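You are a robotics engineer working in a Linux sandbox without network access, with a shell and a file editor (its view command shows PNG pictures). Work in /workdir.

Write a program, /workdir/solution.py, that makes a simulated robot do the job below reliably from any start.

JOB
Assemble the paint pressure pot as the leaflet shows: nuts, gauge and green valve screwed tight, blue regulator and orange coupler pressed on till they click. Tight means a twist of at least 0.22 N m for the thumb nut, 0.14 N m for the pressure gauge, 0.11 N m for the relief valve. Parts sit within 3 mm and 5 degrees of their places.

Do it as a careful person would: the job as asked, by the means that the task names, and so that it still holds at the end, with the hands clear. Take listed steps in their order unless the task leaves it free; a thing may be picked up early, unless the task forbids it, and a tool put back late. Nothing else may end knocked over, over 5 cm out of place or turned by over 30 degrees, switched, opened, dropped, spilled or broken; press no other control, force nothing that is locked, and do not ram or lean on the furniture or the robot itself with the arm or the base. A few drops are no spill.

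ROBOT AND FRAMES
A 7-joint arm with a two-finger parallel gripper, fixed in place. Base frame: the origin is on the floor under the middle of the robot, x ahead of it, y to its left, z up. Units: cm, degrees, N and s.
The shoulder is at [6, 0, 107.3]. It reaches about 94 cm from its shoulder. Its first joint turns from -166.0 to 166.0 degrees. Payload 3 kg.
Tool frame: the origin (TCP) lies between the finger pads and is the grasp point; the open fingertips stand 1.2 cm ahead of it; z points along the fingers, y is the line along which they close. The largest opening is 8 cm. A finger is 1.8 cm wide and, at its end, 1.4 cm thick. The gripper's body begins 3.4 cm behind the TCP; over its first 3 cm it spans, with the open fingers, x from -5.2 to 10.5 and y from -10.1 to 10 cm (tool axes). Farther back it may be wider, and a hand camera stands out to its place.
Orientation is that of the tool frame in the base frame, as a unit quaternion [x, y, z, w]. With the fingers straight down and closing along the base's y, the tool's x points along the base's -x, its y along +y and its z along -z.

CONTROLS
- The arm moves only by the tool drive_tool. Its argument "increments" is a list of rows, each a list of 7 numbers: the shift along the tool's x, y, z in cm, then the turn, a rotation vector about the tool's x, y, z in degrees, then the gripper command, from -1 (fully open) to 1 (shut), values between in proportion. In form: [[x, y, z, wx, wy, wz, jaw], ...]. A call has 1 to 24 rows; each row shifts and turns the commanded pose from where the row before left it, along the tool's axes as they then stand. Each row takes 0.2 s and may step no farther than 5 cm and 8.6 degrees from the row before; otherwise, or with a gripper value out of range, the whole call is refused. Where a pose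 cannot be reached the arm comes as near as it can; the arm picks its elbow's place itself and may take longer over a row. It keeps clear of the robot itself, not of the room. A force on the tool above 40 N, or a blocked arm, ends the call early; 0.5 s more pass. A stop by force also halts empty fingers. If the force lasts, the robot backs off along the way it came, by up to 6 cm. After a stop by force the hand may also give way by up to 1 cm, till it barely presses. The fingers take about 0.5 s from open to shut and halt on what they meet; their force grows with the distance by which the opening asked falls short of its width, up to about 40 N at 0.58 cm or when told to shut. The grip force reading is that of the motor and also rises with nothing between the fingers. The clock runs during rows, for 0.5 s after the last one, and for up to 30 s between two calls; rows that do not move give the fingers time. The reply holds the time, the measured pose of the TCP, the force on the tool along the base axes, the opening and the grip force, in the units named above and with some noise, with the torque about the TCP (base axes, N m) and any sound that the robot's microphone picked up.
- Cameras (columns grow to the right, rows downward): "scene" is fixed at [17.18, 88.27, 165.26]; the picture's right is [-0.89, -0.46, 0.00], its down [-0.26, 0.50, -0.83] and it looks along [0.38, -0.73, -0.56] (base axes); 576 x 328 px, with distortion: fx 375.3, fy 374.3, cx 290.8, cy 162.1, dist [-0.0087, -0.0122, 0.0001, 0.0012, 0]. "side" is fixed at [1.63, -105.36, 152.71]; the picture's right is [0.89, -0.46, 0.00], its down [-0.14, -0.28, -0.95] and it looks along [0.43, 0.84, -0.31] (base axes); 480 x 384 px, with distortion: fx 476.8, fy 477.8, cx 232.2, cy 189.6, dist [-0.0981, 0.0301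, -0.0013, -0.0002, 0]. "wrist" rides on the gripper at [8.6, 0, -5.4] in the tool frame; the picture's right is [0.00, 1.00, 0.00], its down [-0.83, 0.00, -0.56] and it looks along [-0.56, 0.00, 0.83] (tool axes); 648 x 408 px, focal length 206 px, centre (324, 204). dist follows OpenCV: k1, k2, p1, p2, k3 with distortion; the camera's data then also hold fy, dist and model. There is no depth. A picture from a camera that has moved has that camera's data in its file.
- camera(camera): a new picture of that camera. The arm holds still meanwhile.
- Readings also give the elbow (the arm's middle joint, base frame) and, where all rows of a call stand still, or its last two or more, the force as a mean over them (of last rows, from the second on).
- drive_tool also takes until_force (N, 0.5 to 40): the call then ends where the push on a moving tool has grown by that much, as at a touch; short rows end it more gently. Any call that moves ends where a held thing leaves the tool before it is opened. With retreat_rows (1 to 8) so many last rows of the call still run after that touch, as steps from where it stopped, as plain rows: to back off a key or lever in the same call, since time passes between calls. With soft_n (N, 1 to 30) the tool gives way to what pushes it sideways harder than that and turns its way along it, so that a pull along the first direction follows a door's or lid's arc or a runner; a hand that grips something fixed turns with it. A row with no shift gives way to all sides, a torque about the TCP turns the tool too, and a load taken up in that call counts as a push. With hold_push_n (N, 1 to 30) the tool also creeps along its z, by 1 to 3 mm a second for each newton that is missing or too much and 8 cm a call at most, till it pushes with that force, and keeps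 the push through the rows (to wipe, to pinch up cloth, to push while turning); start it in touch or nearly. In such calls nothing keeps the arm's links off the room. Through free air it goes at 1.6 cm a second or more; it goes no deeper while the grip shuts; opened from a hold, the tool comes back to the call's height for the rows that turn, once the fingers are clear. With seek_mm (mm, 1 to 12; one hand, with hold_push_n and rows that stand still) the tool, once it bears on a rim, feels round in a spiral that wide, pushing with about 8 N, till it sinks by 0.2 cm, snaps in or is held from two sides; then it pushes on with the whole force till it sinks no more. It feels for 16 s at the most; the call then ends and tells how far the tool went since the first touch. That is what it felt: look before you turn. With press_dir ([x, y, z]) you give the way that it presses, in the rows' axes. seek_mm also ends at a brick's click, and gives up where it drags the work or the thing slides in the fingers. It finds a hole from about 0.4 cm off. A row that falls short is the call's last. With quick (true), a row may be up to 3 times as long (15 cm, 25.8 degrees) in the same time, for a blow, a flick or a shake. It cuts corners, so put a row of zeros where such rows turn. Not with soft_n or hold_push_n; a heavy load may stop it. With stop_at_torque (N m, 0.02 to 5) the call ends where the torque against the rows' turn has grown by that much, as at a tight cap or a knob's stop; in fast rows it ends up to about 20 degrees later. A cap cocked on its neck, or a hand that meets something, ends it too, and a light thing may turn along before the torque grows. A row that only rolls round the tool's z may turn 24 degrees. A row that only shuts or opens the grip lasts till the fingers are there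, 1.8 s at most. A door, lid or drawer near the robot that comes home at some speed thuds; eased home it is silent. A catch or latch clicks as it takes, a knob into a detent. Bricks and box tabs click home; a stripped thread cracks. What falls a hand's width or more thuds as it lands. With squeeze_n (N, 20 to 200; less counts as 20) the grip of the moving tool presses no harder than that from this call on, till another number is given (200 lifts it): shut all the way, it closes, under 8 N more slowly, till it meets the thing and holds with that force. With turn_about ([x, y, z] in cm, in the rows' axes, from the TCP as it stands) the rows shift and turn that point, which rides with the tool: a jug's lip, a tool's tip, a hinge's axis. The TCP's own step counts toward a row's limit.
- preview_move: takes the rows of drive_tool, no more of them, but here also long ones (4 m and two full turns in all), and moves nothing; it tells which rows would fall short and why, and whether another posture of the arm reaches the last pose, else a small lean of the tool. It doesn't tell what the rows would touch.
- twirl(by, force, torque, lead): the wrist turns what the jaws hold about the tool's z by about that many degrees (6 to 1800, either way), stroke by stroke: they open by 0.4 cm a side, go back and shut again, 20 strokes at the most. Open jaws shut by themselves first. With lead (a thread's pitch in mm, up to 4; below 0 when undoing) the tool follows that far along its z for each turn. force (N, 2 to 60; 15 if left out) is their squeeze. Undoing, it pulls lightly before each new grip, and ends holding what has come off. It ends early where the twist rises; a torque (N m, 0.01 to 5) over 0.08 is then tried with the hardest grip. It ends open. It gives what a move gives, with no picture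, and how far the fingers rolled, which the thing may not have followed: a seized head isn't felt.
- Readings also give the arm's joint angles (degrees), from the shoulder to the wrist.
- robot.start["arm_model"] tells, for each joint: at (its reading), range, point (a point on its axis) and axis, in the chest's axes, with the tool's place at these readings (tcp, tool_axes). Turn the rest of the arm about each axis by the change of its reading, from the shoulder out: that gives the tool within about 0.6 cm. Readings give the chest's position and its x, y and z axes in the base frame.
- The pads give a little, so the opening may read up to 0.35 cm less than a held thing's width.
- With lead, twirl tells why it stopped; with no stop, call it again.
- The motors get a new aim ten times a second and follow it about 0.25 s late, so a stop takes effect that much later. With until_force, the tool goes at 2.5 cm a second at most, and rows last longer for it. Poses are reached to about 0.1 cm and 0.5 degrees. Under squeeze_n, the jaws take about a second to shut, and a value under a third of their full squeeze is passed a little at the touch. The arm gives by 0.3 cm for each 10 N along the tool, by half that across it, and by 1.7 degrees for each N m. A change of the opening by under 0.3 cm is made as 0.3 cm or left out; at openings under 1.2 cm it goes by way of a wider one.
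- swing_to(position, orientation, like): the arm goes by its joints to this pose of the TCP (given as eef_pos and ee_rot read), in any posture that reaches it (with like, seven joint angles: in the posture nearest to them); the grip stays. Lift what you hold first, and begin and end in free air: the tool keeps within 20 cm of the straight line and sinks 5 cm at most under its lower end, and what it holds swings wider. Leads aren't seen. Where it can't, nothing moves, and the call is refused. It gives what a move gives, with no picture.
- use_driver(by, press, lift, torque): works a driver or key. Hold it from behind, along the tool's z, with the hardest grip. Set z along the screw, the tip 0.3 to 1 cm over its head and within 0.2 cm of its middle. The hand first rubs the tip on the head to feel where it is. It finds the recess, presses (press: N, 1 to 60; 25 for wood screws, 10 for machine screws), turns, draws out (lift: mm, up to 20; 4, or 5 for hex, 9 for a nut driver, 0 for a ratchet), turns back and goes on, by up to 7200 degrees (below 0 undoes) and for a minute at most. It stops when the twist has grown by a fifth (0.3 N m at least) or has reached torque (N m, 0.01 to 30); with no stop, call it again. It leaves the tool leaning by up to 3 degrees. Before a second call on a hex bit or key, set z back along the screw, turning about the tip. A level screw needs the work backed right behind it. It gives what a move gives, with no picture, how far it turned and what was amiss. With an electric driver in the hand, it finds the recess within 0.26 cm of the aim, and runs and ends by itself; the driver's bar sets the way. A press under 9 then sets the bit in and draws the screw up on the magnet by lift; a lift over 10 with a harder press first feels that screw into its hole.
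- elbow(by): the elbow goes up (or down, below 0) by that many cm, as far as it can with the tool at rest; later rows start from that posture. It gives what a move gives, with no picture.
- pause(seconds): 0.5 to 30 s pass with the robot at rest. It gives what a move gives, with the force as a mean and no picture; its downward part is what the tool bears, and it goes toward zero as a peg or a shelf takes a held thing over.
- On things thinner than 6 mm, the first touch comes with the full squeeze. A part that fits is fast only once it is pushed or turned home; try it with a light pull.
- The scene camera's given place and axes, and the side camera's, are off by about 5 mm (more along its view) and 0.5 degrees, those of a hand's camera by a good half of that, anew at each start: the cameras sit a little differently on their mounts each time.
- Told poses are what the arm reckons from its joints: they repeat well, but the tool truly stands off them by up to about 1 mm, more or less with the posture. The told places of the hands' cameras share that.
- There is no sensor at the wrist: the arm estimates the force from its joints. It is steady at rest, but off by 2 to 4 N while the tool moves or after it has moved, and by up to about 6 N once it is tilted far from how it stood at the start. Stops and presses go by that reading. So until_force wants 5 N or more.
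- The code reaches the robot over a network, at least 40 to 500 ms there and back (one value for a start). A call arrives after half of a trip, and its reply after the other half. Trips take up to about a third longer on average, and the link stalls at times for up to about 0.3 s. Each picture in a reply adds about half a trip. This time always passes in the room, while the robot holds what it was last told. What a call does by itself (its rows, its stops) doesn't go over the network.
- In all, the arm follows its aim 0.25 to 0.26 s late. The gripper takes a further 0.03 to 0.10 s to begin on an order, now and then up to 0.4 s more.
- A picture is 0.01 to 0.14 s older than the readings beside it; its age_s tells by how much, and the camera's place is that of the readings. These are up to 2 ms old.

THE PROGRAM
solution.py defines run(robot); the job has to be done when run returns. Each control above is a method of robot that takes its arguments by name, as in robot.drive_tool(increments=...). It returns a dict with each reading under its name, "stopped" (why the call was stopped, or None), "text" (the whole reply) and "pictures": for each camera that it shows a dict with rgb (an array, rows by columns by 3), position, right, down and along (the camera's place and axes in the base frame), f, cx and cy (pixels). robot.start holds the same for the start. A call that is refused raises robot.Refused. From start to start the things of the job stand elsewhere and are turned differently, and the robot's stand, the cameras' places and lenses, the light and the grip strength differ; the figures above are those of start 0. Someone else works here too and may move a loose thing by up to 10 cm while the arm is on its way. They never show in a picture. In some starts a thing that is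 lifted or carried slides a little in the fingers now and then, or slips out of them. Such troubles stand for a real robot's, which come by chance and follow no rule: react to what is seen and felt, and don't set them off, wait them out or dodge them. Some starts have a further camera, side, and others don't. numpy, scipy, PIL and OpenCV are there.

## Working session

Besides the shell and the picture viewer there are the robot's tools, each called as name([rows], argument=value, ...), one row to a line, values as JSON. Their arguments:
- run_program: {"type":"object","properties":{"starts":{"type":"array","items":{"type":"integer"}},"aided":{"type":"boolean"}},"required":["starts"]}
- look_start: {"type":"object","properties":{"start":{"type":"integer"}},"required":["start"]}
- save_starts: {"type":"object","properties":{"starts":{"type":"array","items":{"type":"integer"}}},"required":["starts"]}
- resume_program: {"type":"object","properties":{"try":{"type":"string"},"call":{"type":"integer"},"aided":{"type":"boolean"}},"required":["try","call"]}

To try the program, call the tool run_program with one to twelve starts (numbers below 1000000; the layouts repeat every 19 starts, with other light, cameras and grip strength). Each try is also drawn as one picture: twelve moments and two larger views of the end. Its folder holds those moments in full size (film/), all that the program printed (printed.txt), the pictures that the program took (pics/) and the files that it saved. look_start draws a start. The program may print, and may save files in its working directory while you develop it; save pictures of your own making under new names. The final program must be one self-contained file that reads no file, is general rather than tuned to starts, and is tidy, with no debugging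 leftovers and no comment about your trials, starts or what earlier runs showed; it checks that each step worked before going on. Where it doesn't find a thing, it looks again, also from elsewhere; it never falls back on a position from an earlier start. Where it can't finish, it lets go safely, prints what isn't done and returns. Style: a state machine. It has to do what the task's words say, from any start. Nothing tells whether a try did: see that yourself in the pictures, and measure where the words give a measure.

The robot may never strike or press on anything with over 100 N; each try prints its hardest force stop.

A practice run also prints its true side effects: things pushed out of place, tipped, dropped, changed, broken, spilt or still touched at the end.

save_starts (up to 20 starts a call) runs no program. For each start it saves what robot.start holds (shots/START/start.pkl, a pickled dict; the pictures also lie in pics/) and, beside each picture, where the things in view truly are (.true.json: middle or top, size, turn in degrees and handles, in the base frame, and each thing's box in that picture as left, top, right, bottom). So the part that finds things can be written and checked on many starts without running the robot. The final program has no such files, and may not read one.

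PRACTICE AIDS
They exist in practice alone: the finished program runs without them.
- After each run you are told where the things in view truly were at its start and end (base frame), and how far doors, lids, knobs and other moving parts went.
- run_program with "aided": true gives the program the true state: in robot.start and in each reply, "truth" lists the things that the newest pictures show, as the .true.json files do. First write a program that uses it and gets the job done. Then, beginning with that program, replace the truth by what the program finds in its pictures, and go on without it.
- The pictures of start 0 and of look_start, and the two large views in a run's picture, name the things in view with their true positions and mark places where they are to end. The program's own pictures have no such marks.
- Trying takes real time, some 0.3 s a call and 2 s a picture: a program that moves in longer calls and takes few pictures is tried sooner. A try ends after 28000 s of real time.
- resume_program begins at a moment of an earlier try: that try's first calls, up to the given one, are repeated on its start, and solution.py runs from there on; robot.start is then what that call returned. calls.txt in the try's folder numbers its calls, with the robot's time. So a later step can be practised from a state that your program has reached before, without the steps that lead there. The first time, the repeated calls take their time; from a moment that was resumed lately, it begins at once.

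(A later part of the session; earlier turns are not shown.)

```bash
cd /workdir; cat src/10_geometry.py src/20_shapes.py
```

```text
"""Assemble the paint pressure pot, guided by the wrist camera and by touch.

Every part is modelled as a few coloured cylinders. Those models are fitted to the edges in the
pictures (on the board, in the hand and on the pot) and also keep the hand clear of obstacles.
Units are cm, degrees and N; a pose is a 4 x 4 matrix.
"""
import itertools
import math
from collections import Counter, namedtuple
from dataclasses import dataclass
from enum import Enum, auto

import cv2
import numpy as np
from scipy.spatial.transform import Rotation

UP = np.array([0.0, 0.0, 1.0])
DOWN = np.diag([-1.0, 1.0, -1.0])   # tool axes with the fingers straight down


# ---------------------------------------------------------------- poses

def rotation(vector):
    """Rotation matrix for a rotation vector in degrees."""
    return cv2.Rodrigues(np.radians(np.asarray(vector, float)))[0]


def rotation_vector(matrix):
    return Rotation.from_matrix(matrix).as_rotvec(degrees=True)


def pose(position=(0, 0, 0), axes=None):
    result = np.eye(4)
    result[:3, 3] = position
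    if axes is not None:
        result[:3, :3] = axes
    return result


def spin(angle):
    return rotation((0, 0, angle))


def inverse(frame):
    return pose(-frame[:3, 3] @ frame[:3, :3], frame[:3, :3].T)


def carried(frame, points):
    """Points given in a frame, in the coordinates of that frame's parent."""
    return np.asarray(points, float) @ frame[:3, :3].T + frame[:3, 3]


def shifted(frame, shift):
    return pose(frame[:3, 3] + shift, frame[:3, :3])


def polar(radius, angle, height=0.0):
    return np.array([radius * math.cos(math.radians(angle)), radius * math.sin(math.radians(angle)), height])


def bearing(vector):
    return math.degrees(math.atan2(vector[1], vector[0]))


def downward(position, yaw, lean=0.0):
    """A tool pose with the fingers down, but for a lean away from the camera's side."""
    return pose(position, spin(yaw) @ rotation((0, -lean, 0)) @ DOWN)


def tilt(frame):
    return math.degrees(math.acos(np.clip(frame[2, 2], -1, 1)))


def levelled(frame):
    return pose(frame[:3, 3], spin(bearing((frame[0, 0] + frame[1, 1], frame[1, 0] - frame[0, 1]))))


def wrapped(angle, period=360.0):
    return (angle + period / 2) % period - period / 2


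def apart(first, second):
    """Level distance between two poses."""
    return float(np.linalg.norm(first[:2, 3] - second[:2, 3]))


# ---------------------------------------------------------------- shapes

RED, ORANGE, BRASS, GREEN, BLUE, BLACK, STEEL, WHITE, SHADE = range(9)
MIRROR = 9      # takes on the colour of its surroundings
UNKNOWN = -1    # hides what is behind it, but is not looked for


def solid(colour, radius, low, high, bore=0.0, at=(0, 0)):
    return [(at[0], at[1], radius, bore, low, high, colour)]


def circle_of(angles, distance, colour, radius, low, high):
    return sum((solid(colour, radius, low, high, at=polar(distance, angle)) for angle in angles), [])


class Shape:
    """A body made of cylinders and tubes that stand along its own z axis."""

    def __init__(self, solids):
        self.solids = list(solids)
        table = np.array(self.solids, float)
        self.centre, self.radius, self.bore = table[:, :2], table[:, 2], table[:, 3]
        self.low, self.high, self.colour = table[:, 4], table[:, 5], table[:, 6].astype(int)
        self.extent = (np.linalg.norm(self.centre, axis=1) + self.radius).max()
        self.height = self.high.max()
        self.middle = UP * (self.height + self.low.min()) / 2
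        self.size = math.hypot(self.extent, self.height - self.middle[2])   # radius of a ball round it

    def cast(self, eye, rays):
        """For each ray from the eye, how far it goes till it meets a solid, and which one that is."""
        start = eye[:2] - self.centre
        square = np.maximum((rays[:, :2] ** 2).sum(1), 1e-12)[:, None]
        nearest = -(rays[:, :2] @ start.T) / square
        miss = (start ** 2).sum(1) / square - nearest ** 2
        outer, inner = self.radius ** 2 / square - miss, self.bore ** 2 / square - miss
        chord, hole = np.sqrt(np.maximum(outer, 0)), np.sqrt(np.maximum(inner, 0))
        climb = np.where(np.abs(rays[:, 2:]) < 1e-9, 1e-9, rays[:, 2:])
        at_low, at_high = (self.low - eye[2]) / climb, (self.high - eye[2]) / climb
        enter = np.maximum(np.minimum(at_low, at_high), nearest - chord)
        enter = np.where(np.abs(enter - nearest) < hole, nearest + hole, enter)
        leave = np.minimum(np.maximum(at_low, at_high), nearest + chord)
        depth = np.where((outer > 0) & (enter < leave) & (enter > 0), enter, np.inf)
        index = depth.argmin(1)
        return depth[np.arange(len(rays)), index], index

    def contour(self, eye, spacing):
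        """Points and tangents on the rims and on the sides as seen from the eye, with their solids."""
        pieces = []
        for index, (x, y, outer, bore, low, high, colour) in enumerate(self.solids):
            if colour == UNKNOWN:
                continue
            for radius in (outer, bore) if bore else (outer,):
                count = int(np.clip(2 * math.pi * radius / spacing, 10, 110))
                angles = np.arange(count) * 2 * math.pi / count
                cos, sin, zero = np.cos(angles), np.sin(angles), np.zeros(count)
                for height in (low, high) if high - low > 0.03 else (high,):
                    pieces.append([x + radius * cos, y + radius * sin, zero + height, -sin, cos, zero, zero + index])
            distance = math.hypot(eye[0] - x, eye[1] - y)
            count = min(int((high - low) / spacing), 24)
            if distance > outer and count:
                heights, zero = low + (np.arange(count) + 0.5) / count * (high - low), np.zeros(count)
                for side in (-1, 1):
                    angle = math.atan2(eye[1] - y, eye[0] - x) + side * math.acos(outer / distance)
                    pieces.append([zero + x + outer * math.cos(angle), zero + y + outer * math.sin(angle),
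                                   heights, zero, zero, zero + 1, zero + index])
        table = np.hstack(pieces).T
        return table[:, :3], table[:, 3:6], table[:, 6].astype(int)

    def distance(self, points):
        """How far each point is from the body; below zero inside it."""
        radial = np.linalg.norm(points[:, None, :2] - self.centre, axis=2)
        across = np.maximum(radial - self.radius, np.where(self.bore > 0, self.bore - radial, -np.inf))
        along = np.maximum(self.low - points[:, 2:], points[:, 2:] - self.high)
        outside = np.hypot(np.maximum(across, 0), np.maximum(along, 0))
        return (outside + np.minimum(np.maximum(across, along), 0))[:, self.colour != SHADE].min(1)

    def skin(self, spacing=1.5):
        """Points spread over the outside of the body."""
        points = []
        for x, y, radius, _, low, high, _ in self.solids:
            for height in np.linspace(low, high, 2 + int((high - low) / spacing)):
                points += [polar(radius, angle, height) + (x, y, 0)
                           for angle in np.linspace(0, 360, 6 + int(2 * math.pi * radius / spacing), endpoint=False)]
        return np.array(points)


class Box:
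    """A block between two corners; it only serves as an obstacle."""

    def __init__(self, low, high):
        self.middle, self.half = np.add(high, low) / 2, np.subtract(high, low) / 2

    def distance(self, points):
        beyond = np.abs(points - self.middle) - self.half
        return np.linalg.norm(np.maximum(beyond, 0), axis=1) + np.minimum(beyond.max(1), 0)


# The pot's frame lies in the middle of its flange, with x away from the red pin.
# A part's frame lies in the middle of its foot.
STUDS, PIN, STUD_CIRCLE = (0, 120, 240), 180, 8.1
GREEN_PORT, WHITE_PORT, BLUE_PORT, PORT_CIRCLE = 180, 60, 300, 4.7
POT_HEIGHT, LID_SEAT = 9.2, 0.6
FLANGE_COLOUR = np.array([153.0, 142.0, 135.5])

POT = Shape(solid(STEEL, 9.55, -0.1, 0, bore=5.56) + solid(SHADE, 5.56, -0.02, -0.01)
            + solid(UNKNOWN, 9.54, -1.0, -0.1) + solid(UNKNOWN, 6.5, -8.0, -1.0) + solid(UNKNOWN, 8.0, -POT_HEIGHT, -8.0)
            + circle_of(STUDS, STUD_CIRCLE, UNKNOWN, 0.4, 0, 2.8) + circle_of([PIN], STUD_CIRCLE, RED, 0.28, 0, 1.7))
GASKET = Shape(solid(RED, 7.53, 0, 0.6, bore=5.88))
LINER = Shape(solid(WHITE, 5.46, 7.5, 9.38, bore=5.0) + solid(SHADE, 5.25, 9.38, 9.39)
              + sum((solid(WHITE, 5.03 + 0.08 * k, 1.5 * k, 1.5 * (k + 1)) for k in range(5)), []))
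CLOSED_LID = Shape(solid(STEEL, 9.59, 0.7, 0.8) + solid(UNKNOWN, 9.58, 0, 0.7) + solid(UNKNOWN, 6.3, 0.8, 2.3)
                   + solid(UNKNOWN, 1.55, 2.3, 4.6) + solid(SHADE, 0.62, 4.6, 4.61)
                   + circle_of([PIN], STUD_CIRCLE, RED, 0.88, 0.8, 0.82)
                   + circle_of([GREEN_PORT], PORT_CIRCLE, GREEN, 1.1, 2.3, 2.54)
                   + circle_of([BLUE_PORT], PORT_CIRCLE, BLUE, 1.08, 2.3, 2.54)
                   + circle_of([WHITE_PORT], PORT_CIRCLE, UNKNOWN, 1.1, 2.3, 2.54)
                   + circle_of([GREEN_PORT, WHITE_PORT], PORT_CIRCLE, UNKNOWN, 0.32, 2.54, 3.4)
                   + circle_of([BLUE_PORT], PORT_CIRCLE, UNKNOWN, 0.5, 2.54, 3.7))
LID = Shape(CLOSED_LID.solids + circle_of(STUDS, STUD_CIRCLE, SHADE, 0.44, 0.8, 0.81))
WASHER = Shape(solid(BRASS, 1.08, 0.05, 0.4))
NUT = Shape(solid(BLACK, 1.38, 1.46, 2.65) + circle_of(range(0, 360, 72), 1.1, BLACK, 0.56, 1.46, 2.65)
            + solid(BLACK, 0.97, 0.06, 1.46))
VALVE = Shape(solid(GREEN, 1.21, 2.75, 3.88) + solid(BRASS, 0.78, 0, 1.0) + solid(BRASS, 0.68, 1.0, 2.75))
GAUGE = Shape(solid(WHITE, 1.76, 4.33, 4.42) + solid(MIRROR, 2.0, 2.92, 4.15)
              + solid(BRASS, 0.87, 0, 1.0) + solid(BRASS, 0.7, 1.0, 2.92))
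TUBE = Shape(solid(BRASS, 1.05, 11.92, 13.25) + solid(BRASS, 0.33, 13.25, 14.3) + solid(MIRROR, 0.55, 0, 11.92))
COUPLER = Shape(solid(ORANGE, 1.0, 0.07, 1.93) + solid(STEEL, 0.32, 1.93, 3.6))
REGULATOR = Shape(solid(BLUE, 1.39, 3.36, 5.02) + solid(BLUE, 1.1, 5.02, 5.3) + solid(BLACK, 1.58, 1.55, 3.36)
                  + solid(BRASS, 1.06, 0.04, 1.55))

# The board's frame lies on its top, under the pot. The leaflet leans back behind the pot.
BOARD_AREA, BENCH_DEPTH = ((-14, -43), (33, 43)), 5.6
FURNITURE = ((Box((*BOARD_AREA[0], -BENCH_DEPTH), (*BOARD_AREA[1], 0)), pose()),
             (Box((-150, -150, -100), (150, 150, -BENCH_DEPTH)), pose()),
             (Box((13, -21, 0), (33, 21, 4.4)), pose()),
             (Box((0, -21, 0), (15, 21, 36)), pose((13.5, 0, 4.4), rotation((0, 35.5, 0)))))


# ---------------------------------------------------------------- the kit and the leaflet's steps

Thread = namedtuple('Thread', 'turns pitch stroke torque')
Stand = namedtuple('Stand', 'height boxes')


@dataclass(frozen=True, eq=False)
class Kind:
    """How a kind of part looks, is held and goes in."""
    name: str
    shape: Shape
    grip: float             # height of the TCP over the part's foot
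    width: float            # between the jaws
    squeeze: float
    entry: float            # height over its seat at which it meets its counterpart
    rest: float = 0.0       # height at which it stops until it is turned or pressed
    wall: float = 0.0       # rings and cups are held by the wall, this far from their axis
    period: float = 0.0     # angle after which it looks the same again; 0 if it is round
    stand: Stand = Stand(0.0, ())
    thread: Thread = None
    clicks: bool = False

    @property
    def opening(self):
        return self.width + 1.4

    @property
    def keyed(self):
        return self.period == 360

    @property
    def large(self):
        return self.shape.extent > 4


RAILS = Stand(0.8, [Box((x - 0.4, -8, -0.8), (x + 0.4, 8, 0)) for x in (-3.8, 3.8)])
PEDESTAL = Stand(0.7, [])
BLOCK = Stand(0.0, [Box((-1.4, -1.4, 0), (1.4, 1.4, 4.5))])

KINDS = {kind.name: kind for kind in (
    Kind('lid', LID, 4.1, 3.05, 200, 2.2, period=360),
    Kind('gasket', GASKET, 0.9, 1.6, 25, 2.8, wall=6.7, stand=RAILS),
    Kind('liner', LINER, 9.0, 0.5, 20, 8.2, wall=5.2),
    Kind('regulator', REGULATOR, 4.65, 2.7, 200, 1.1, 0.1, clicks=True),
    Kind('gauge', GAUGE, 4.2, 3.95, 30, 0.9, 0.4, thread=Thread(3, 0.1, 288, 0.28)),
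    Kind('valve', VALVE, 3.8, 2.45, 30, 0.72, 0.3, thread=Thread(3, 0.1, 270, 0.23)),
    Kind('coupler', COUPLER, 1.7, 1.95, 200, 1.0, 0.1, clicks=True),
    Kind('tube', TUBE, 13.25, 2.15, 200, 11.8, stand=BLOCK),
    Kind('nut', NUT, 2.7, 3.1, 30, 1.0, 0.72, period=72, thread=Thread(6, 0.125, 288, 0.38)),
    Kind('washer', WASHER, 0.9, 2.1, 30, 1.4, stand=PEDESTAL))}


@dataclass(frozen=True, eq=False)
class Step:
    title: str
    kind: Kind
    place: np.ndarray       # of the part's foot, in the pot's frame


STEPS = [Step(title, KINDS[name], np.asarray(place, float)) for title, name, place in (
    ('gasket on the flange', 'gasket', (0, 0, 0)),
    ('liner into the pot', 'liner', (0, 0, -7.6)),
    ('lid on, red hole over the pin', 'lid', (0, 0, LID_SEAT)),
    *((f'washer {n} on its stud', 'washer', polar(STUD_CIRCLE, angle, 1.4)) for n, angle in enumerate(STUDS, 1)),
    *((f'thumb nut {n} screwed tight', 'nut', polar(STUD_CIRCLE, angle, 1.8)) for n, angle in enumerate(STUDS, 1)),
    ('green relief valve screwed tight', 'valve', polar(PORT_CIRCLE, GREEN_PORT, 3.2)),
    ('pressure gauge screwed tight', 'gauge', polar(PORT_CIRCLE, WHITE_PORT, 3.2)),
    ('pickup tube through the lid', 'tube', (0, 0, -6.6)),
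    ('orange coupler clicked on', 'coupler', (0, 0, 6.8)),
    ('blue regulator clicked on', 'regulator', polar(PORT_CIRCLE, BLUE_PORT, 3.2)))]
```

```bash
cd /workdir; cat src/30_vision.py src/40_world.py
```

```text
# ---------------------------------------------------------------- the hand's own shape

def lattice(xs, ys, zs):
    return [(x, y, z) for x in xs for y in ys for z in zs]


def finger_points(gap, side):
    """Points on one finger in the tool frame, from its tip to the gripper's body."""
    points = []
    for z, inner, outer, half in ((1.2, 0, 1.4, 0.9), (0.3, 0, 1.4, 0.9), (-0.7, 0, 1.5, 0.9),
                                  (-2.0, 0.4, 1.9, 1.1), (-3.4, 0.8, 2.3, 1.3)):
        points += lattice(np.linspace(-half, half, 4), side * (gap / 2 + np.linspace(inner, outer, 3)), [z])
    return np.array(points)


HAND_BODY = np.array(
    lattice((-2, 0, 2), np.linspace(-10.1, 10.1, 13), (-3.4, -6.5)) + lattice((-2, 2), (-10.1, 10.1), (-9,))
    + lattice((-5.2, -3.5), (-1.5, 0, 1.5), (-4.5, -8)) + lattice((4, 6), (-1.5, 1.5), (-7,))
    + lattice((7.5, 9.3, 11.1), (-1.8, 0, 1.8), (-4.4, -8))
    + [polar(5.5, angle, z) for angle in range(0, 360, 30) for z in (-11, -16, -22)])


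# ---------------------------------------------------------------- pictures

def ramp(value, low, high):
    return np.clip((value - low) / (high - low), 0, 1)


def likeness(rgb, colour):
    """How much each pixel looks like one of the named colours, from 0 to 1."""
    hue, sat, value = cv2.split(cv2.cvtColor(np.maximum(rgb, 1), cv2.COLOR_RGB2HSV))

    def near(centre, inner, outer):
        return ramp(np.abs(wrapped(hue - centre)), outer, inner)

    if colour == RED:
        return ramp(sat, 0.38, 0.52) * near(5, 9, 14)
    if colour == ORANGE:
        return ramp(sat, 0.45, 0.6) * near(23, 6, 10)
    if colour == BRASS:
        return ramp(sat + 0.02 * np.clip(hue - 32, 0, 18), 0.45, 0.62) * near(42, 14, 20)
    if colour == GREEN:
        return ramp(sat, 0.18, 0.35) * near(125, 30, 55)
    if colour == BLUE:
        return ramp(sat, 0.25, 0.42) * near(221, 15, 30)
    if colour == BLACK:
        return ramp(value, 95, 55) * ramp(sat * value, 28, 14)
    if colour == STEEL:
        return ramp(sat, 0.33, 0.15) * ramp(value, 55, 90)
    if colour == WHITE:
        return 0.5 * ramp(sat, 0.33, 0.15) * ramp(value, 40, 70) + 0.5 * ramp(rgb[..., 2], 90, 200)
    if colour == SHADE:
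        return -1.6 * np.log(rgb[..., 2].clip(5) / 255)
    return np.zeros_like(value)


class Camera:
    """What is learnt about the wrist camera: its seat on the hand and its colour cast."""

    def __init__(self, picture, tool):
        self.mount = inverse(tool) @ self.told(picture)
        self.correction = np.eye(4)
        self.gains = np.ones(3, np.float32)

    @staticmethod
    def told(picture):
        axes = np.array([picture['right'], picture['down'], picture['along']], float).T
        return pose(picture['position'], Rotation.from_matrix(axes).as_matrix())


Edges = namedtuple('Edges', 'points normals pixels weights solids')


class Sight:
    """One picture of the wrist camera."""

    def __init__(self, camera, picture, gap):
        self.camera, self.gap = camera, gap
        self.told = camera.told(picture)
        self.tool = self.told @ inverse(camera.mount)
        self.focal = picture['f']
        self.middle = np.array([picture['cx'], picture['cy']]) - 0.5
        self.rgb = cv2.GaussianBlur(np.asarray(picture['rgb'], np.float32) * camera.gains, (0, 0), 0.7)
        self.size = np.array(self.rgb.shape[1::-1])
        self.fingers = np.zeros(self.rgb.shape[:2], np.uint8)
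        for side in (-1, 1):
            corners = self.project(carried(self.tool, finger_points(gap, side)))
            cv2.fillConvexPoly(self.fingers, cv2.convexHull(corners.round().astype(np.int32)), 1)
        self.fingers = cv2.dilate(self.fingers, np.ones((9, 9), np.uint8))
        self.last_row = self.project(carried(self.tool, [(2, 0, -3.4)]))[0, 1] - 12

    @property
    def frame(self):
        return self.told @ self.camera.correction

    def project(self, points):
        local = carried(inverse(self.frame), points)
        return local[..., :2] / np.maximum(local[..., 2:], 1e-3) * self.focal + self.middle

    def rays(self, pixels):
        local = np.column_stack([(pixels - self.middle) / self.focal, np.ones(len(pixels))])
        return local / np.linalg.norm(local, axis=1)[:, None] @ self.frame[:3, :3].T

    def sample(self, pixels):
        pixels = pixels.astype(np.float32)
        return cv2.remap(self.rgb, pixels[..., 0], pixels[..., 1], cv2.INTER_CUBIC, borderMode=cv2.BORDER_REPLICATE)

    def shows(self, points):
        """Which points are inside the picture and not behind the hand."""
        pixels = self.project(points)
        inside = ((pixels > 3) & (pixels < self.size - 4)).all(-1) & (pixels[..., 1] < self.last_row)
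        index = np.clip(pixels, 0, self.size - 1).astype(int)
        local = carried(inverse(self.tool), points)
        in_front = (np.abs(local[..., 1]) < self.gap / 2 + 0.15) | (local[..., 0] > 1.4)
        return inside & (in_front | (self.fingers[index[..., 1], index[..., 0]] == 0))

    def sees(self, points, bodies):
        """Which points are in plain view."""
        depth = self.scan(bodies, self.project(points))[0]
        return self.shows(points) & (depth > self.range(points) - 0.5)

    def range(self, points):
        return np.linalg.norm(points - self.frame[:3, 3], axis=-1)

    def plan(self, centre, half, step):
        """The picture laid on a level plane round a point: colours, what is seen, and the grid's points."""
        ticks = np.arange(-half, half + step / 2, step)
        grid = np.stack(np.broadcast_arrays(centre[0] + ticks[:, None], centre[1] + ticks, centre[2]), -1)
        return self.sample(self.project(grid)), self.shows(grid), grid

    def scan(self, bodies, pixels):
        """Depth and colour of the nearest of the modelled bodies at each pixel."""
        eye, rays = self.frame[:3, 3], self.rays(pixels)
        depth, colour = np.full(len(rays), np.inf), np.full(len(rays), UNKNOWN)
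        for shape, frame in bodies:
            offset = carried(frame, shape.middle) - eye
            near = np.flatnonzero(offset @ offset - (rays @ offset) ** 2 < shape.size ** 2)
            if len(near):
                far, index = shape.cast(carried(inverse(frame), eye), rays[near] @ frame[:3, :3])
                colour[near] = np.where(far < depth[near], shape.colour[index], colour[near])
                depth[near] = np.minimum(far, depth[near])
        return depth, colour

    def outline(self, shape, frame, others):
        """Where the shape should show a change of colour: points, image normals and the colours on both sides."""
        eye = self.frame[:3, 3]
        local, tangents, solids = shape.contour(carried(inverse(frame), eye), 3 * self.range(frame[:3, 3]) / self.focal)
        keep = self.shows(carried(frame, local))
        local, tangents, solids = local[keep], tangents[keep], solids[keep]
        points, own = carried(frame, local), shape.colour[solids]
        pixels = self.project(points)
        normals = (self.project(carried(frame, local + 0.01 * tangents)) - pixels) @ [[0, -1], [1, 0]]
        normals /= np.linalg.norm(normals, axis=1)[:, None] + 1e-12
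        bodies = [(shape, frame), *others]
        (depth_a, side_a), (depth_b, side_b) = (self.scan(bodies, pixels + way * 0.4 * normals) for way in (-1, 1))
        lead = self.range(points)
        own_depth = np.where(side_a == own, depth_a, depth_b)
        keep = (((side_a == own) != (side_b == own)) & (np.minimum(depth_a, depth_b) > lead - 0.7)
                & (own_depth < lead + 0.7))
        normals[side_b == own] *= -1
        return points[keep], normals[keep], own[keep], np.where(side_a == own, side_b, side_a)[keep], solids[keep]

    def edges(self, shape, frame, others, span):
        """Search up to span pixels to both sides of the outline for the change of colour it calls for."""
        points, normals, own, other, solids = self.outline(shape, frame, others)
        pixels, weights = self.project(points), np.zeros(len(points))
        offsets = np.arange(-span - 2, span + 2.1, 0.5)
        for inner, outer in set(zip(own, other)):
            rows = np.flatnonzero((own == inner) & (other == outer))
            profile = self.sample(pixels[rows, None] + offsets[:, None] * normals[rows, None])
            match = -likeness(profile, SHADE) if outer == SHADE else likeness(profile, inner)
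            slope = np.linalg.norm(profile[:, 4:-2] - profile[:, 2:-4], axis=2)
            step = np.clip(match[:, :-6] - match[:, 6:], 0, 1) if inner != MIRROR else 0.25 + 0 * slope
            merit = step * slope * (1 - 0.5 * (offsets[3:-3] / (span + 1)) ** 2)
            line, peak = np.arange(len(rows)), merit[:, 1:-1].argmax(1) + 1
            before, top, after = (slope[line, peak + k] for k in (-1, 0, 1))
            nudge = np.clip(0.25 * (after - before) / np.maximum(2 * top - before - after, 1e-3), -0.5, 0.5)
            pixels[rows] += (offsets[peak + 3] + nudge)[:, None] * normals[rows]
            weights[rows] = ramp(step[line, peak], 0.12, 0.4) * (top > 3)
        return Edges(points, normals, pixels, weights, solids)


Fit = namedtuple('Fit', 'frame support count')


def fit(sights, shape, frame, leeway, others=(), spans=(8, 4, 2), about=None, camera_leeway=(0,) * 6):
    """Move a shape till its outline lies on the edges in the sights.

    leeway tells how far it may be off: along and round the axes of the pose `about`. The support
    is the share of the visible outline that has an edge on it, count the length of that outline.
    """
    about = pose(carried(frame, shape.middle)) if about is None else about
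    camera, leeway = sights[0].camera, np.array([*leeway, *camera_leeway], float)
    start, start_correction, change = frame, camera.correction, np.zeros(12)
    support = count = 0
    for span in spans:
        found = [(sight, sight.edges(shape, frame, others, span)) for sight in sights]
        found = [(sight, edges, carried(inverse(frame), edges.points)) for sight, edges in found]
        weights = np.concatenate([edges.weights for _, edges, _ in found])
        telling = np.concatenate([shape.colour[edges.solids] != MIRROR for _, edges, _ in found])
        count = int(telling.sum())
        if weights[telling].sum() < 5:
            return Fit(frame, 0.0, count)
        for _ in range(4):
            errors, slopes = (np.concatenate(part) for part in zip(*(
                edge_errors(sight, edges, carried(frame, local), about) for sight, edges, local in found)))
            trust = weights / (1 + (errors / (0.3 * span)) ** 2) ** 2 * min(1, 25 * len(sights) / count) / 0.3 ** 2
            slopes = slopes * leeway
            change -= np.linalg.solve(slopes.T @ (trust[:, None] * slopes) + np.eye(12), slopes.T @ (trust * errors) + change)
            moves = change * leeway
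            frame = about @ pose(moves[:3], rotation(moves[3:6])) @ inverse(about) @ start
            camera.correction = start_correction @ pose(moves[6:9], rotation(moves[9:]))
        slack = max(1.3, 0.1 * sights[0].focal / sights[0].range(carried(frame, shape.middle)))
        support = float(np.mean(((weights > 0.2) & (np.abs(errors) < slack))[telling]))
    return Fit(frame, support, count)


def edge_errors(sight, edges, points, about):
    """Distances in pixels from the outline to its edges, and how moves of body and camera change them."""
    eye = sight.frame
    local = carried(inverse(eye), points)
    errors = ((sight.project(points) - edges.pixels) * edges.normals).sum(1)
    pull = np.column_stack([edges.normals, -(edges.normals * local[:, :2]).sum(1) / local[:, 2]])
    pull *= sight.focal / local[:, 2:]
    along = pull @ eye[:3, :3].T @ about[:3, :3]
    lever = carried(inverse(about), points)
    return errors, np.hstack([along, np.radians(np.cross(lever, along)), -pull, -np.radians(np.cross(local, pull))])


def best_of(fits):
    return max(fits, key=lambda found: found.support, default=Fit(None, 0.0, 0))


def spots(sight, centre, half, colour, radii, count):
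    """The places on a level plane round the centre where a ring of this colour stands out most."""
    inner, outer = radii
    step = max(outer / 9, 0.2)
    colours, seen, grid = sight.plan(centre, half, step)
    seen = seen.astype(np.float32)
    match = likeness(colours, colour).astype(np.float32) * seen
    reach = int(1.5 * outer / step)
    radius = np.hypot(*np.mgrid[-reach:reach + 1, -reach:reach + 1]) * step

    def mean(low, high):
        kernel = ((radius >= low) & (radius <= high)).astype(np.float32)
        total, share = (cv2.filter2D(image, -1, kernel / kernel.sum(), borderType=cv2.BORDER_CONSTANT)
                        for image in (match, seen))
        return total / np.maximum(share, 0.6)

    score = mean(inner, outer) - mean(1.12 * outer, 1.5 * outer) - (0.5 * mean(0, 0.8 * inner) if inner else 0)
    places = []
    while len(places) < count and score.max() > 0.2:
        places.append(grid[np.unravel_index(score.argmax(), score.shape)])
        score[np.linalg.norm(grid - places[-1], axis=2) < 1.5 * outer] = 0
    return places


def towards_red(sight, centre):
    """The pose at the centre whose x axis points away from the red mark on the circle of studs."""
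    angles = np.arange(0, 360, 2)
    points = np.array([[centre + polar(STUD_CIRCLE + shift, angle) for angle in angles] for shift in (-0.3, 0, 0.3, 0.6)])
    redness = (likeness(sight.sample(sight.project(points)), RED) * sight.shows(points)).sum(0)
    redness = sum(np.roll(redness, shift) * (4 - abs(shift)) for shift in range(-3, 4))
    return pose(centre, spin(angles[redness.argmax()] - PIN))


def search_pot(sight, shape, heights, others=()):
    """The best fit of the open or closed pot's top, at any of the heights."""
    fits, centre = [], sight.frame[:3, 3] + polar(15, bearing(sight.frame[:3, 2]))
    for height, hollow in itertools.product(heights, (5.8, 0)):
        for place in spots(sight, (*centre[:2], height), 45, STEEL, (hollow, 9.5), 2):
            found = fit([sight], shape, pose(place), (2, 2, 2, 0, 0, 0), others, spans=(10, 5))
            if found.support > 0.3:
                frame = towards_red(sight, found.frame[:3, 3] + 0.8 * UP)
                fits.append(fit([sight], shape, shifted(frame, -0.8 * UP), (1, 1, 1, 0, 0, 8), others, spans=(6, 3, 2)))
    return best_of(found for found in fits if found.count > 50)


# ---------------------------------------------------------------- what is where

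LEAST_SUPPORT = 0.55    # share of an outline that has to be found in a picture


@dataclass(eq=False)
class Part:
    """A part that lies about."""
    kind: Kind
    frame: np.ndarray
    support: float
    sight: Sight            # in which it was last seen
    refusals: int = 0       # times that no grip on it was found


class World:
    """The pot, the parts on it and the loose ones, as last seen."""

    def __init__(self, pot):
        self.pot = pot
        self.board = shifted(pot, -POT_HEIGHT * UP)
        self.furniture = [(box, self.board @ frame) for box, frame in FURNITURE]
        self.done, self.loose = [], []

    @property
    def floor(self):
        return self.board[2, 3]

    def seat(self, step):
        return self.pot @ pose(step.place)

    def landmark(self):
        """The shape by which the pot is followed, and its place on the pot."""
        return (CLOSED_LID, pose(LID_SEAT * UP)) if any(step.kind.keyed for step in self.done) else (POT, pose())

    def assembly(self):
        return [(POT, self.pot)] + [(step.kind.shape, self.seat(step)) for step in self.done]

    def bodies(self, without=None):
        return self.assembly() + [(part.kind.shape, part.frame) for part in self.loose if part is not without]

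    def clearance(self, points, bodies):
        """How far each point is from the furniture and the bodies, counted up to 5 cm."""
        room = np.full(len(points), 5.0)
        for box, frame in self.furniture:
            room = np.minimum(room, box.distance(carried(inverse(frame), points)))
        for shape, frame in bodies:
            local = carried(inverse(frame), points)
            near = np.flatnonzero(np.linalg.norm(local - shape.middle, axis=1) < shape.size + room)
            if len(near):
                room[near] = np.minimum(room[near], shape.distance(local[near]))
        return room

    def on_board(self, point, margin=0.0):
        local = carried(inverse(self.board), point)[:2]
        return bool((local > np.add(BOARD_AREA[0], margin)).all() and (local < np.subtract(BOARD_AREA[1], margin)).all())

    def note_stands(self):
        """Parts that have not been touched yet tell where their stands are."""
        for part in self.loose:
            if abs(part.frame[2, 3] - self.floor - part.kind.stand.height) < 0.3:
                self.furniture += [(box, pose(part.frame[:3, 3], self.board[:3, :3])) for box in part.kind.stand.boxes]

    def follow_pot(self, sight, held=()):
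        """Refit the pot, if enough of it is in view. False if it is no longer there."""
        shape, place = self.landmark()
        others = [body for body in self.bodies() if body[0] not in (POT, LID) or apart(body[1], self.pot) > 1]
        found = fit([sight], shape, self.pot @ place, (0.5, 0.5, 0.03, 0, 0, 1.5), others + list(held), spans=(10, 5, 3, 2))
        if found.count < 60:
            return True
        if found.support >= LEAST_SUPPORT:
            self.pot = found.frame @ inverse(place)
        return found.support >= LEAST_SUPPORT

    def in_view(self, sight, kind, frame, others):
        """Whether a part at this pose would show well enough to be fitted."""
        rim = carried(frame, [polar(kind.shape.radius[0], angle, kind.shape.high[0]) for angle in range(0, 360, 20)])
        distance = sight.range(rim.mean(0))
        return (distance < min(48, 34 * kind.shape.radius[0]) and sight.frame[2, 3] - rim[0, 2] > 0.4 * distance
                and sight.sees(rim, others).mean() > 0.55)

    def measure(self, sight, kind, frame, others, earlier=None):
        """Fit a part that stands at about this pose. An earlier sight of it helps to tell its height."""
        span = int(np.clip(0.9 * sight.focal / sight.range(frame[:3, 3]), 4, 12))
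        lean, turn = 2 * kind.large, min(kind.period / 6, 12)
        leeway = (1, 1, 0.6, lean, lean, turn)
        starts = [frame @ pose(axes=spin(angle)) for angle in ((0, 24, -24) if kind.period == 72 else (0,))]
        found = best_of(fit([sight], kind.shape, start, leeway, others, (span, span // 2, 2)) for start in starts)
        if earlier and found.support > 0.3 and apart(found.frame, frame) < 1.2:
            both = fit([sight, earlier], kind.shape, found.frame, leeway, others, (5, 3, 2))
            found = both if both.support > found.support - 0.15 else found
        over = found.frame[2, 3] - self.floor
        level = min((0.0, kind.stand.height), key=lambda height: abs(over - height))
        if found.support < 0.3 or abs(over - level) > 1.2:
            return found
        top = kind.shape.high[0] * UP
        ray = carried(found.frame, top) - sight.frame[:3, 3]
        foot = sight.frame[:3, 3] + ray * (self.floor + level + top[2] - sight.frame[2, 3]) / ray[2] - top
        resting = fit([sight], kind.shape, pose(foot, levelled(found.frame)[:3, :3]), (0.5, 0.5, 0, 0, 0, turn), others, (3, 2))
        return resting if resting.support > found.support - 0.15 else found

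    def update(self, sight, held=()):
        """Follow the loose parts that are in view; forget those that are gone, and look for them nearby."""
        gone = []
        for part in list(self.loose):
            others = self.bodies(part) + list(held)
            if self.in_view(sight, part.kind, part.frame, others):
                part.frame, part.support, _ = self.measure(sight, part.kind, part.frame, others, part.sight)
                part.sight = sight
                if part.support < LEAST_SUPPORT:
                    self.loose.remove(part)
                    gone.append(part.kind)
        for kind in gone:
            self.search(sight, kind, held=held)

    def search(self, sight, kind, anywhere=False, held=()):
        """Add the parts of this kind that stand on the board, or else on the pot or the bench."""
        shape = kind.shape
        levels = [self.floor + kind.stand.height / 2]
        if anywhere:
            levels += [self.pot[2, 3] + 0.7, self.pot[2, 3] + 2.9, self.floor - BENCH_DEPTH]
        centre = sight.frame[:3, 3] + polar(8, bearing(sight.frame[:3, 2]))
        radii = (shape.bore[0] if shape is GASKET else 0, shape.radius[0])
        for level in levels:
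            for place in spots(sight, (*centre[:2], level + shape.high[0]), 30, shape.colour[0], radii, 8):
                frame = towards_red(sight, place) if kind.keyed else pose(place, self.board[:3, :3])
                frame = shifted(frame, -shape.high[0] * UP)
                others = self.bodies() + list(held)
                if (anywhere or self.on_board(place)) and self.in_view(sight, kind, frame, others) \
                        and self.has_room(kind, frame, -1.0):
                    found = self.measure(sight, kind, frame, others)
                    if found.support >= LEAST_SUPPORT + 0.1 and self.has_room(kind, found.frame, -0.45) \
                            and self.is_borne(kind, found.frame):
                        self.loose.append(Part(kind, found.frame, found.support, sight))

    def has_room(self, kind, frame, least):
        points = carried(frame, np.vstack([kind.shape.skin(), [kind.shape.high[0] * UP]]))
        taken = any(part.kind is kind and apart(part.frame, frame) < kind.shape.radius[0] for part in self.loose)
        return not taken and np.percentile(self.clearance(points, self.bodies()), 20) > least

    def is_borne(self, kind, frame):
        """Whether there is something under the part for it to rest on."""
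        return self.clearance(carried(frame, kind.shape.skin()), self.bodies()).min() < kind.stand.height + 0.6
```

```bash
cd /workdir; cat src/50_arm.py src/60_plan.py
```

```text
# ---------------------------------------------------------------- the arm

class Trouble(Exception):
    """A step did not go as it should."""


class Arm:
    """Turns poses into rows for the robot, and keeps its latest readings."""

    STEP, TURN, ROLL = 4.0, 8.2, 24.0   # the most in one row: shift, turn, and a roll alone
    TOUCH = 7                           # force that counts as a touch

    def __init__(self, robot):
        self.robot, self.jaw, self.sounds = robot, -1.0, []
        self.read(robot.start)
        model = robot.start['arm_model']
        shoulder, elbow, wrist = (np.array(model['point'][index]) for index in (1, 3, 5))
        along = np.array(model['tool_axes'][2])
        self.shoulder = shoulder + robot.start['chest position']
        self.wrist_back = (model['tcp'] - wrist) @ along
        self.wrist_aside = np.linalg.norm(np.cross(model['tcp'] - wrist, along))
        self.span = np.linalg.norm(elbow - shoulder) + np.linalg.norm(wrist - elbow) - 1.3
        self.roll_range = model['range'][6]

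    def read(self, reply):
        self.tool = pose(reply['eef_pos'], Rotation.from_quat(reply['ee_rot']).as_matrix())
        self.gap, self.force = reply['finger_gap'], np.array(reply['contact_force'])
        self.roll, self.stopped = reply['joint angles'][6], reply['stopped']
        self.sounds += [line for line in reply['text'].splitlines() if line.startswith('heard')]

    def azimuth(self, point):
        return bearing(point - self.shoulder)

    def heading(self, tool):
        """The tool's lean as a rotation vector, and its yaw, counted so that it does not jump within the wrist's range."""
        axis = np.cross(-UP, tool[:3, 2])
        lean = axis * math.degrees(math.atan2(np.linalg.norm(axis), -tool[2, 2])) / (np.linalg.norm(axis) + 1e-12)
        middle = self.azimuth(tool[:3, 3]) - np.mean(self.roll_range)
        return lean, middle + wrapped(bearing(rotation(-lean) @ -tool[:3, 0]) - middle)

    def roll_at(self, tool):
        """About where the last joint stands at this pose."""
        return self.azimuth(tool[:3, 3]) - self.heading(tool)[1]

    def overreach(self, tool):
        """By how much the pose lies beyond the arm's reach."""
        along = tool[:3, 2]
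        wrist = tool[:3, 3] - self.wrist_back * along - self.shoulder
        return math.hypot(wrist @ along, np.linalg.norm(np.cross(wrist, along)) - self.wrist_aside) - self.span

    def reaches(self, tool):
        return self.overreach(tool) <= 0 and self.roll_range[0] + 24 <= self.roll_at(tool) <= self.roll_range[1] - 24

    def drawn_in(self, tool):
        """The pose, brought toward the shoulder at the same height till it is within reach."""
        inward = polar(-0.5, self.azimuth(tool[:3, 3]))
        for _ in range(80):
            if self.overreach(tool) > 0:
                tool = shifted(tool, inward)
        return tool

    def between(self, start, goal, step):
        """Poses from the start to the goal, one for each row."""
        (lean, yaw), (goal_lean, goal_yaw) = self.heading(start), self.heading(goal)
        shift = goal[:3, 3] - start[:3, 3]
        count = max(1, math.ceil(np.linalg.norm(shift) / step),
                    math.ceil((np.linalg.norm(goal_lean - lean) + abs(goal_yaw - yaw)) / self.TURN))
        return [pose(start[:3, 3] + share * shift,
                     rotation(lean + share * (goal_lean - lean)) @ spin(yaw + share * (goal_yaw - yaw)) @ DOWN)
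                for share in np.arange(1, count + 1) / count]

    def drive(self, rows, **options):
        for first in range(0, len(rows), 24):
            chunk = [[*map(float, row), self.jaw] for row in rows[first:first + 24]]
            self.read(self.robot.drive_tool(increments=chunk, **options))
            if self.stopped:
                break

    def follow(self, poses, step=STEP, **options):
        """Go through the poses, starting from the measured one."""
        path = [self.tool]
        for goal in poses:
            path += self.between(path[-1], goal, step)
        moves = [inverse(before) @ after for before, after in zip(path, path[1:])]
        self.drive([(*move[:3, 3], *rotation_vector(move[:3, :3])) for move in moves], **options)

    def move(self, *poses, step=STEP, **options):
        """Go through free air; anything that stops the tool is trouble."""
        self.follow(poses, step, **options)
        if self.stopped or np.linalg.norm(self.tool[:3, 3] - poses[-1][:3, 3]) > 1.5:
            raise Trouble(self.stopped or 'the arm fell short')

    def feel(self, *poses, step=0.5):
        """Go slowly; True if something was touched on the way."""
        self.follow(poses, step, until_force=self.TOUCH)
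        return bool(self.stopped)

    def rise(self, height):
        if self.feel(self.drawn_in(shifted(self.tool, height * UP))):
            raise Trouble(self.stopped)

    def turn(self, angle, **options):
        """Roll round the tool's own axis; above zero it turns a screw in."""
        count = max(1, math.ceil(abs(angle) / self.ROLL))
        self.drive([(0, 0, 0, 0, 0, angle / count)] * count, **options)

    def open(self, gap):
        self.jaw = float(1 - gap / 4)
        self.drive([(0,) * 6], squeeze_n=200)

    def shut(self, squeeze):
        self.jaw = 1.0
        self.drive([(0,) * 6], squeeze_n=squeeze)

    def seek(self):
        """Feel round for the hole under what is held."""
        self.drive([(0,) * 6] * 4, hold_push_n=4, seek_mm=3, press_dir=[float(part) for part in -self.tool[2, :3]])

    def twirl(self, angle, thread):
        self.read(self.robot.twirl(by=angle, force=15, torque=thread.torque, lead=10 * thread.pitch))
        self.jaw = float(1 - self.gap / 4)


# ---------------------------------------------------------------- planning

HOVER = 1.5         # height over the first touch at which a part waits for a last look
STAND_OFF = 4.0     # height over its grip from which a part is approached


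class Planner:
    """Chooses grips, ways and viewpoints that the arm reaches and that keep clear of everything known."""

    def __init__(self, arm, world):
        self.arm, self.world = arm, world

    def crowding(self, tool, gap, bodies):
        """How near the hand comes to things; infinite if it touches them."""
        fingers = np.vstack([finger_points(gap, side) for side in (-1, 1)])
        room = self.world.clearance(carried(tool, np.vstack([fingers, HAND_BODY])), bodies)
        at_fingers, at_body = room[:len(fingers)], room[len(fingers):].min()
        if at_fingers.min() < 0.07 or at_body < 0.8:
            return np.inf
        return np.exp(-at_fingers / 0.6).sum() / 6 + 10 * math.exp(-at_body / 1.2)

    def grips(self, part):
        """Costs and tool poses of the possible grips on a part, the best first."""
        kind, bodies, options = part.kind, self.world.bodies(), []
        lift = lift_of(kind) * UP
        for turn in np.arange(0, 360, 36 if kind.period == 72 else 15) + 18 * (kind.period == 72):
            for side in (-1, 1) if kind.wall else (0,):
                for lean in sorted(range(-44, 45, 4), key=abs):
                    tool = part.frame @ downward(spin(turn) @ (0, side * kind.wall, kind.grip), turn, lean)
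                    if self.arm.reaches(shifted(tool, lift)):
                        cost, rise = min((self.crowding(shifted(tool, rise * UP), kind.opening, bodies) + 20 * rise, rise)
                                         for rise in (0, 0.2, 0.42))
                        cost += max(self.crowding(shifted(tool, over * UP), kind.opening, bodies) for over in (3, 6))
                        options.append((cost + 0.25 * abs(lean) + 0.15 * max(lean, 0), shifted(tool, rise * UP)))
                        break
        return sorted((option for option in options if option[0] < np.inf), key=lambda option: option[0])

    def placing(self, step, held, avoid=()):
        """Cost of the best way to seat what is held, and the part's pose there."""
        kind, seat, bodies = step.kind, self.world.seat(step), self.world.assembly()
        best = np.inf, None
        for turn in (0,) if kind.keyed else range(-180, 180, 15):
            goal = seat @ pose(axes=spin(turn))
            tool = goal @ inverse(held)
            if not self.arm.reaches(shifted(tool, (kind.entry + HOVER + 0.5) * UP)):
                continue
            cost = min(self.crowding(shifted(tool, rise * UP), kind.opening, bodies) + 12 * rise for rise in (0, 0.45, 0.7))
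            if kind.thread:
                lean = np.linalg.norm(self.arm.heading(tool)[0])
                cost += np.inf if lean > 10 else 0.05 * abs(self.arm.roll_at(tool) + 120)
            else:
                cost += 0.02 * abs(turn)
            best = min(best, (cost + self.shunning(tool, avoid), goal), key=lambda option: option[0])
        return best

    def shunning(self, tool, avoid):
        """A cost for holding the hand the way that has failed before."""
        return 6 * sum(np.linalg.norm(rotation_vector(other[:3, :3].T @ tool[:3, :3])) < 25 for other in avoid)

    def grasp(self, part, step, avoid):
        """The best grip with which the part can be seated, or else one to move it by; None if there is none."""
        now = self.arm.heading(self.arm.tool)[1]
        options = sorted(((cost + 0.015 * abs(self.arm.heading(tool)[1] - now) + self.shunning(tool, avoid), tool)
                          for cost, tool in self.grips(part)), key=lambda option: option[0])
        rated = []
        for cost, tool in options:
            cost += self.placing(step, inverse(tool) @ part.frame)[0]
            rated.append((cost, tool))
            if sum(cost < np.inf for cost, _ in rated) == 6:
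                break
        return min(rated, key=lambda option: option[0], default=(np.inf, None))[1]

    def lowest(self, step, tool):
        """The least height over the seat at which the fingers are still clear."""
        heights = step.kind.rest + np.arange(0, 1.01, 0.05)
        return next((height for height in heights
                     if self.crowding(shifted(tool, (height - 0.03) * UP), step.kind.opening, self.world.assembly()) < np.inf),
                    heights[-1])

    def route(self, goal, load):
        """Poses that lead up, across and down to the goal. load holds points of what is carried, in the tool frame."""
        arm, world, start = self.arm, self.world, self.arm.tool
        fingers = [finger_points(arm.gap, side)[::3] for side in (-1, 1)]
        points, bodies = np.vstack([*fingers, HAND_BODY, load]), world.bodies()

        def room(tool):
            return world.clearance(carried(tool, points), bodies).min()

        def clear(poses, margin):
            return all(room(tool) >= margin for tool in poses)

        direct = arm.between(start, goal, 2.0)
        margins = [min(room(tool) - 0.25, 0.6) for tool in (start, goal)]
        if apart(start, goal) < 3 and clear(direct, min(margins)) and all(map(arm.reaches, direct[:-1])):
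            return [goal]
        hang = max(tool[2, 3] - carried(tool, points)[:, 2].min() for tool in (start, goal))
        for height in max(start[2, 3], goal[2, 3], world.floor + hang + 6.5) + np.arange(0, 24, 1.5):
            corners = [arm.drawn_in(shifted(tool, (height - tool[2, 3]) * UP)) for tool in (start, goal)]
            across = [arm.drawn_in(tool) for tool in [corners[0], *arm.between(*corners, 0.9 * arm.STEP)]]
            if (clear(across, 1.5) and clear(arm.between(start, corners[0], 2.0), margins[0])
                    and clear(arm.between(corners[1], goal, 2.0), margins[1])):
                return [corners[0], *across, corners[1], goal]
        raise Trouble('no clear way')

    def viewpoint(self, target, turn=0, load=()):
        """A tool pose from which the camera has a good view of the target."""
        yaw, bodies = self.arm.azimuth(target) + turn, self.world.bodies()
        points = np.vstack([HAND_BODY, finger_points(0, 1), np.reshape(load, (-1, 3))])
        for distance in (24, 28, 33):
            for lean in (-12, 0, 12, 24, 36):
                tool = downward((0, 0, 0), yaw, lean)
                tool[:3, 3] = target - carried(tool, (8.6 - 0.42 * distance, 0, 0.9 * distance - 5.4))
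                if self.arm.reaches(tool) and self.world.clearance(carried(tool, points), bodies).min() > 2.5:
                    return tool
        return None

    def free_spot(self, kind, held):
        """A pose on the board, well within reach, at which what is held can be put down."""
        world, options = self.world, []
        here = self.arm.tool @ held
        for local in lattice(np.arange(BOARD_AREA[0][0], BOARD_AREA[1][0], 2), np.arange(BOARD_AREA[0][1], BOARD_AREA[1][1], 2), [0]):
            frame = pose(carried(world.board, local), levelled(here)[:3, :3])
            tool = frame @ inverse(held)
            upright = downward(tool[:3, 3] + lift_of(kind) * UP, self.arm.azimuth(tool[:3, 3]))
            if world.on_board(frame[:3, 3], kind.shape.extent + 1.5) and self.arm.reaches(shifted(tool, STAND_OFF * UP)):
                options.append((apart(frame, here) + 5 * max(self.arm.overreach(upright) + 2, 0), frame))
        skin = kind.shape.skin()
        skin[:, 2] = np.maximum(skin[:, 2], 2.0)
        for _, frame in sorted(options, key=lambda option: option[0]):
            if (world.clearance(carried(frame, skin), world.bodies()).min() > 1.9
                    and self.crowding(shifted(frame @ inverse(held), 0.45 * UP), kind.opening, world.bodies()) < np.inf):
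                return frame
        return None


def lift_of(kind):
    """How far a part has to go straight up to be free of its stand."""
    return max([STAND_OFF] + [box.middle[2] + box.half[2] + 1.2 for box in kind.stand.boxes])
```

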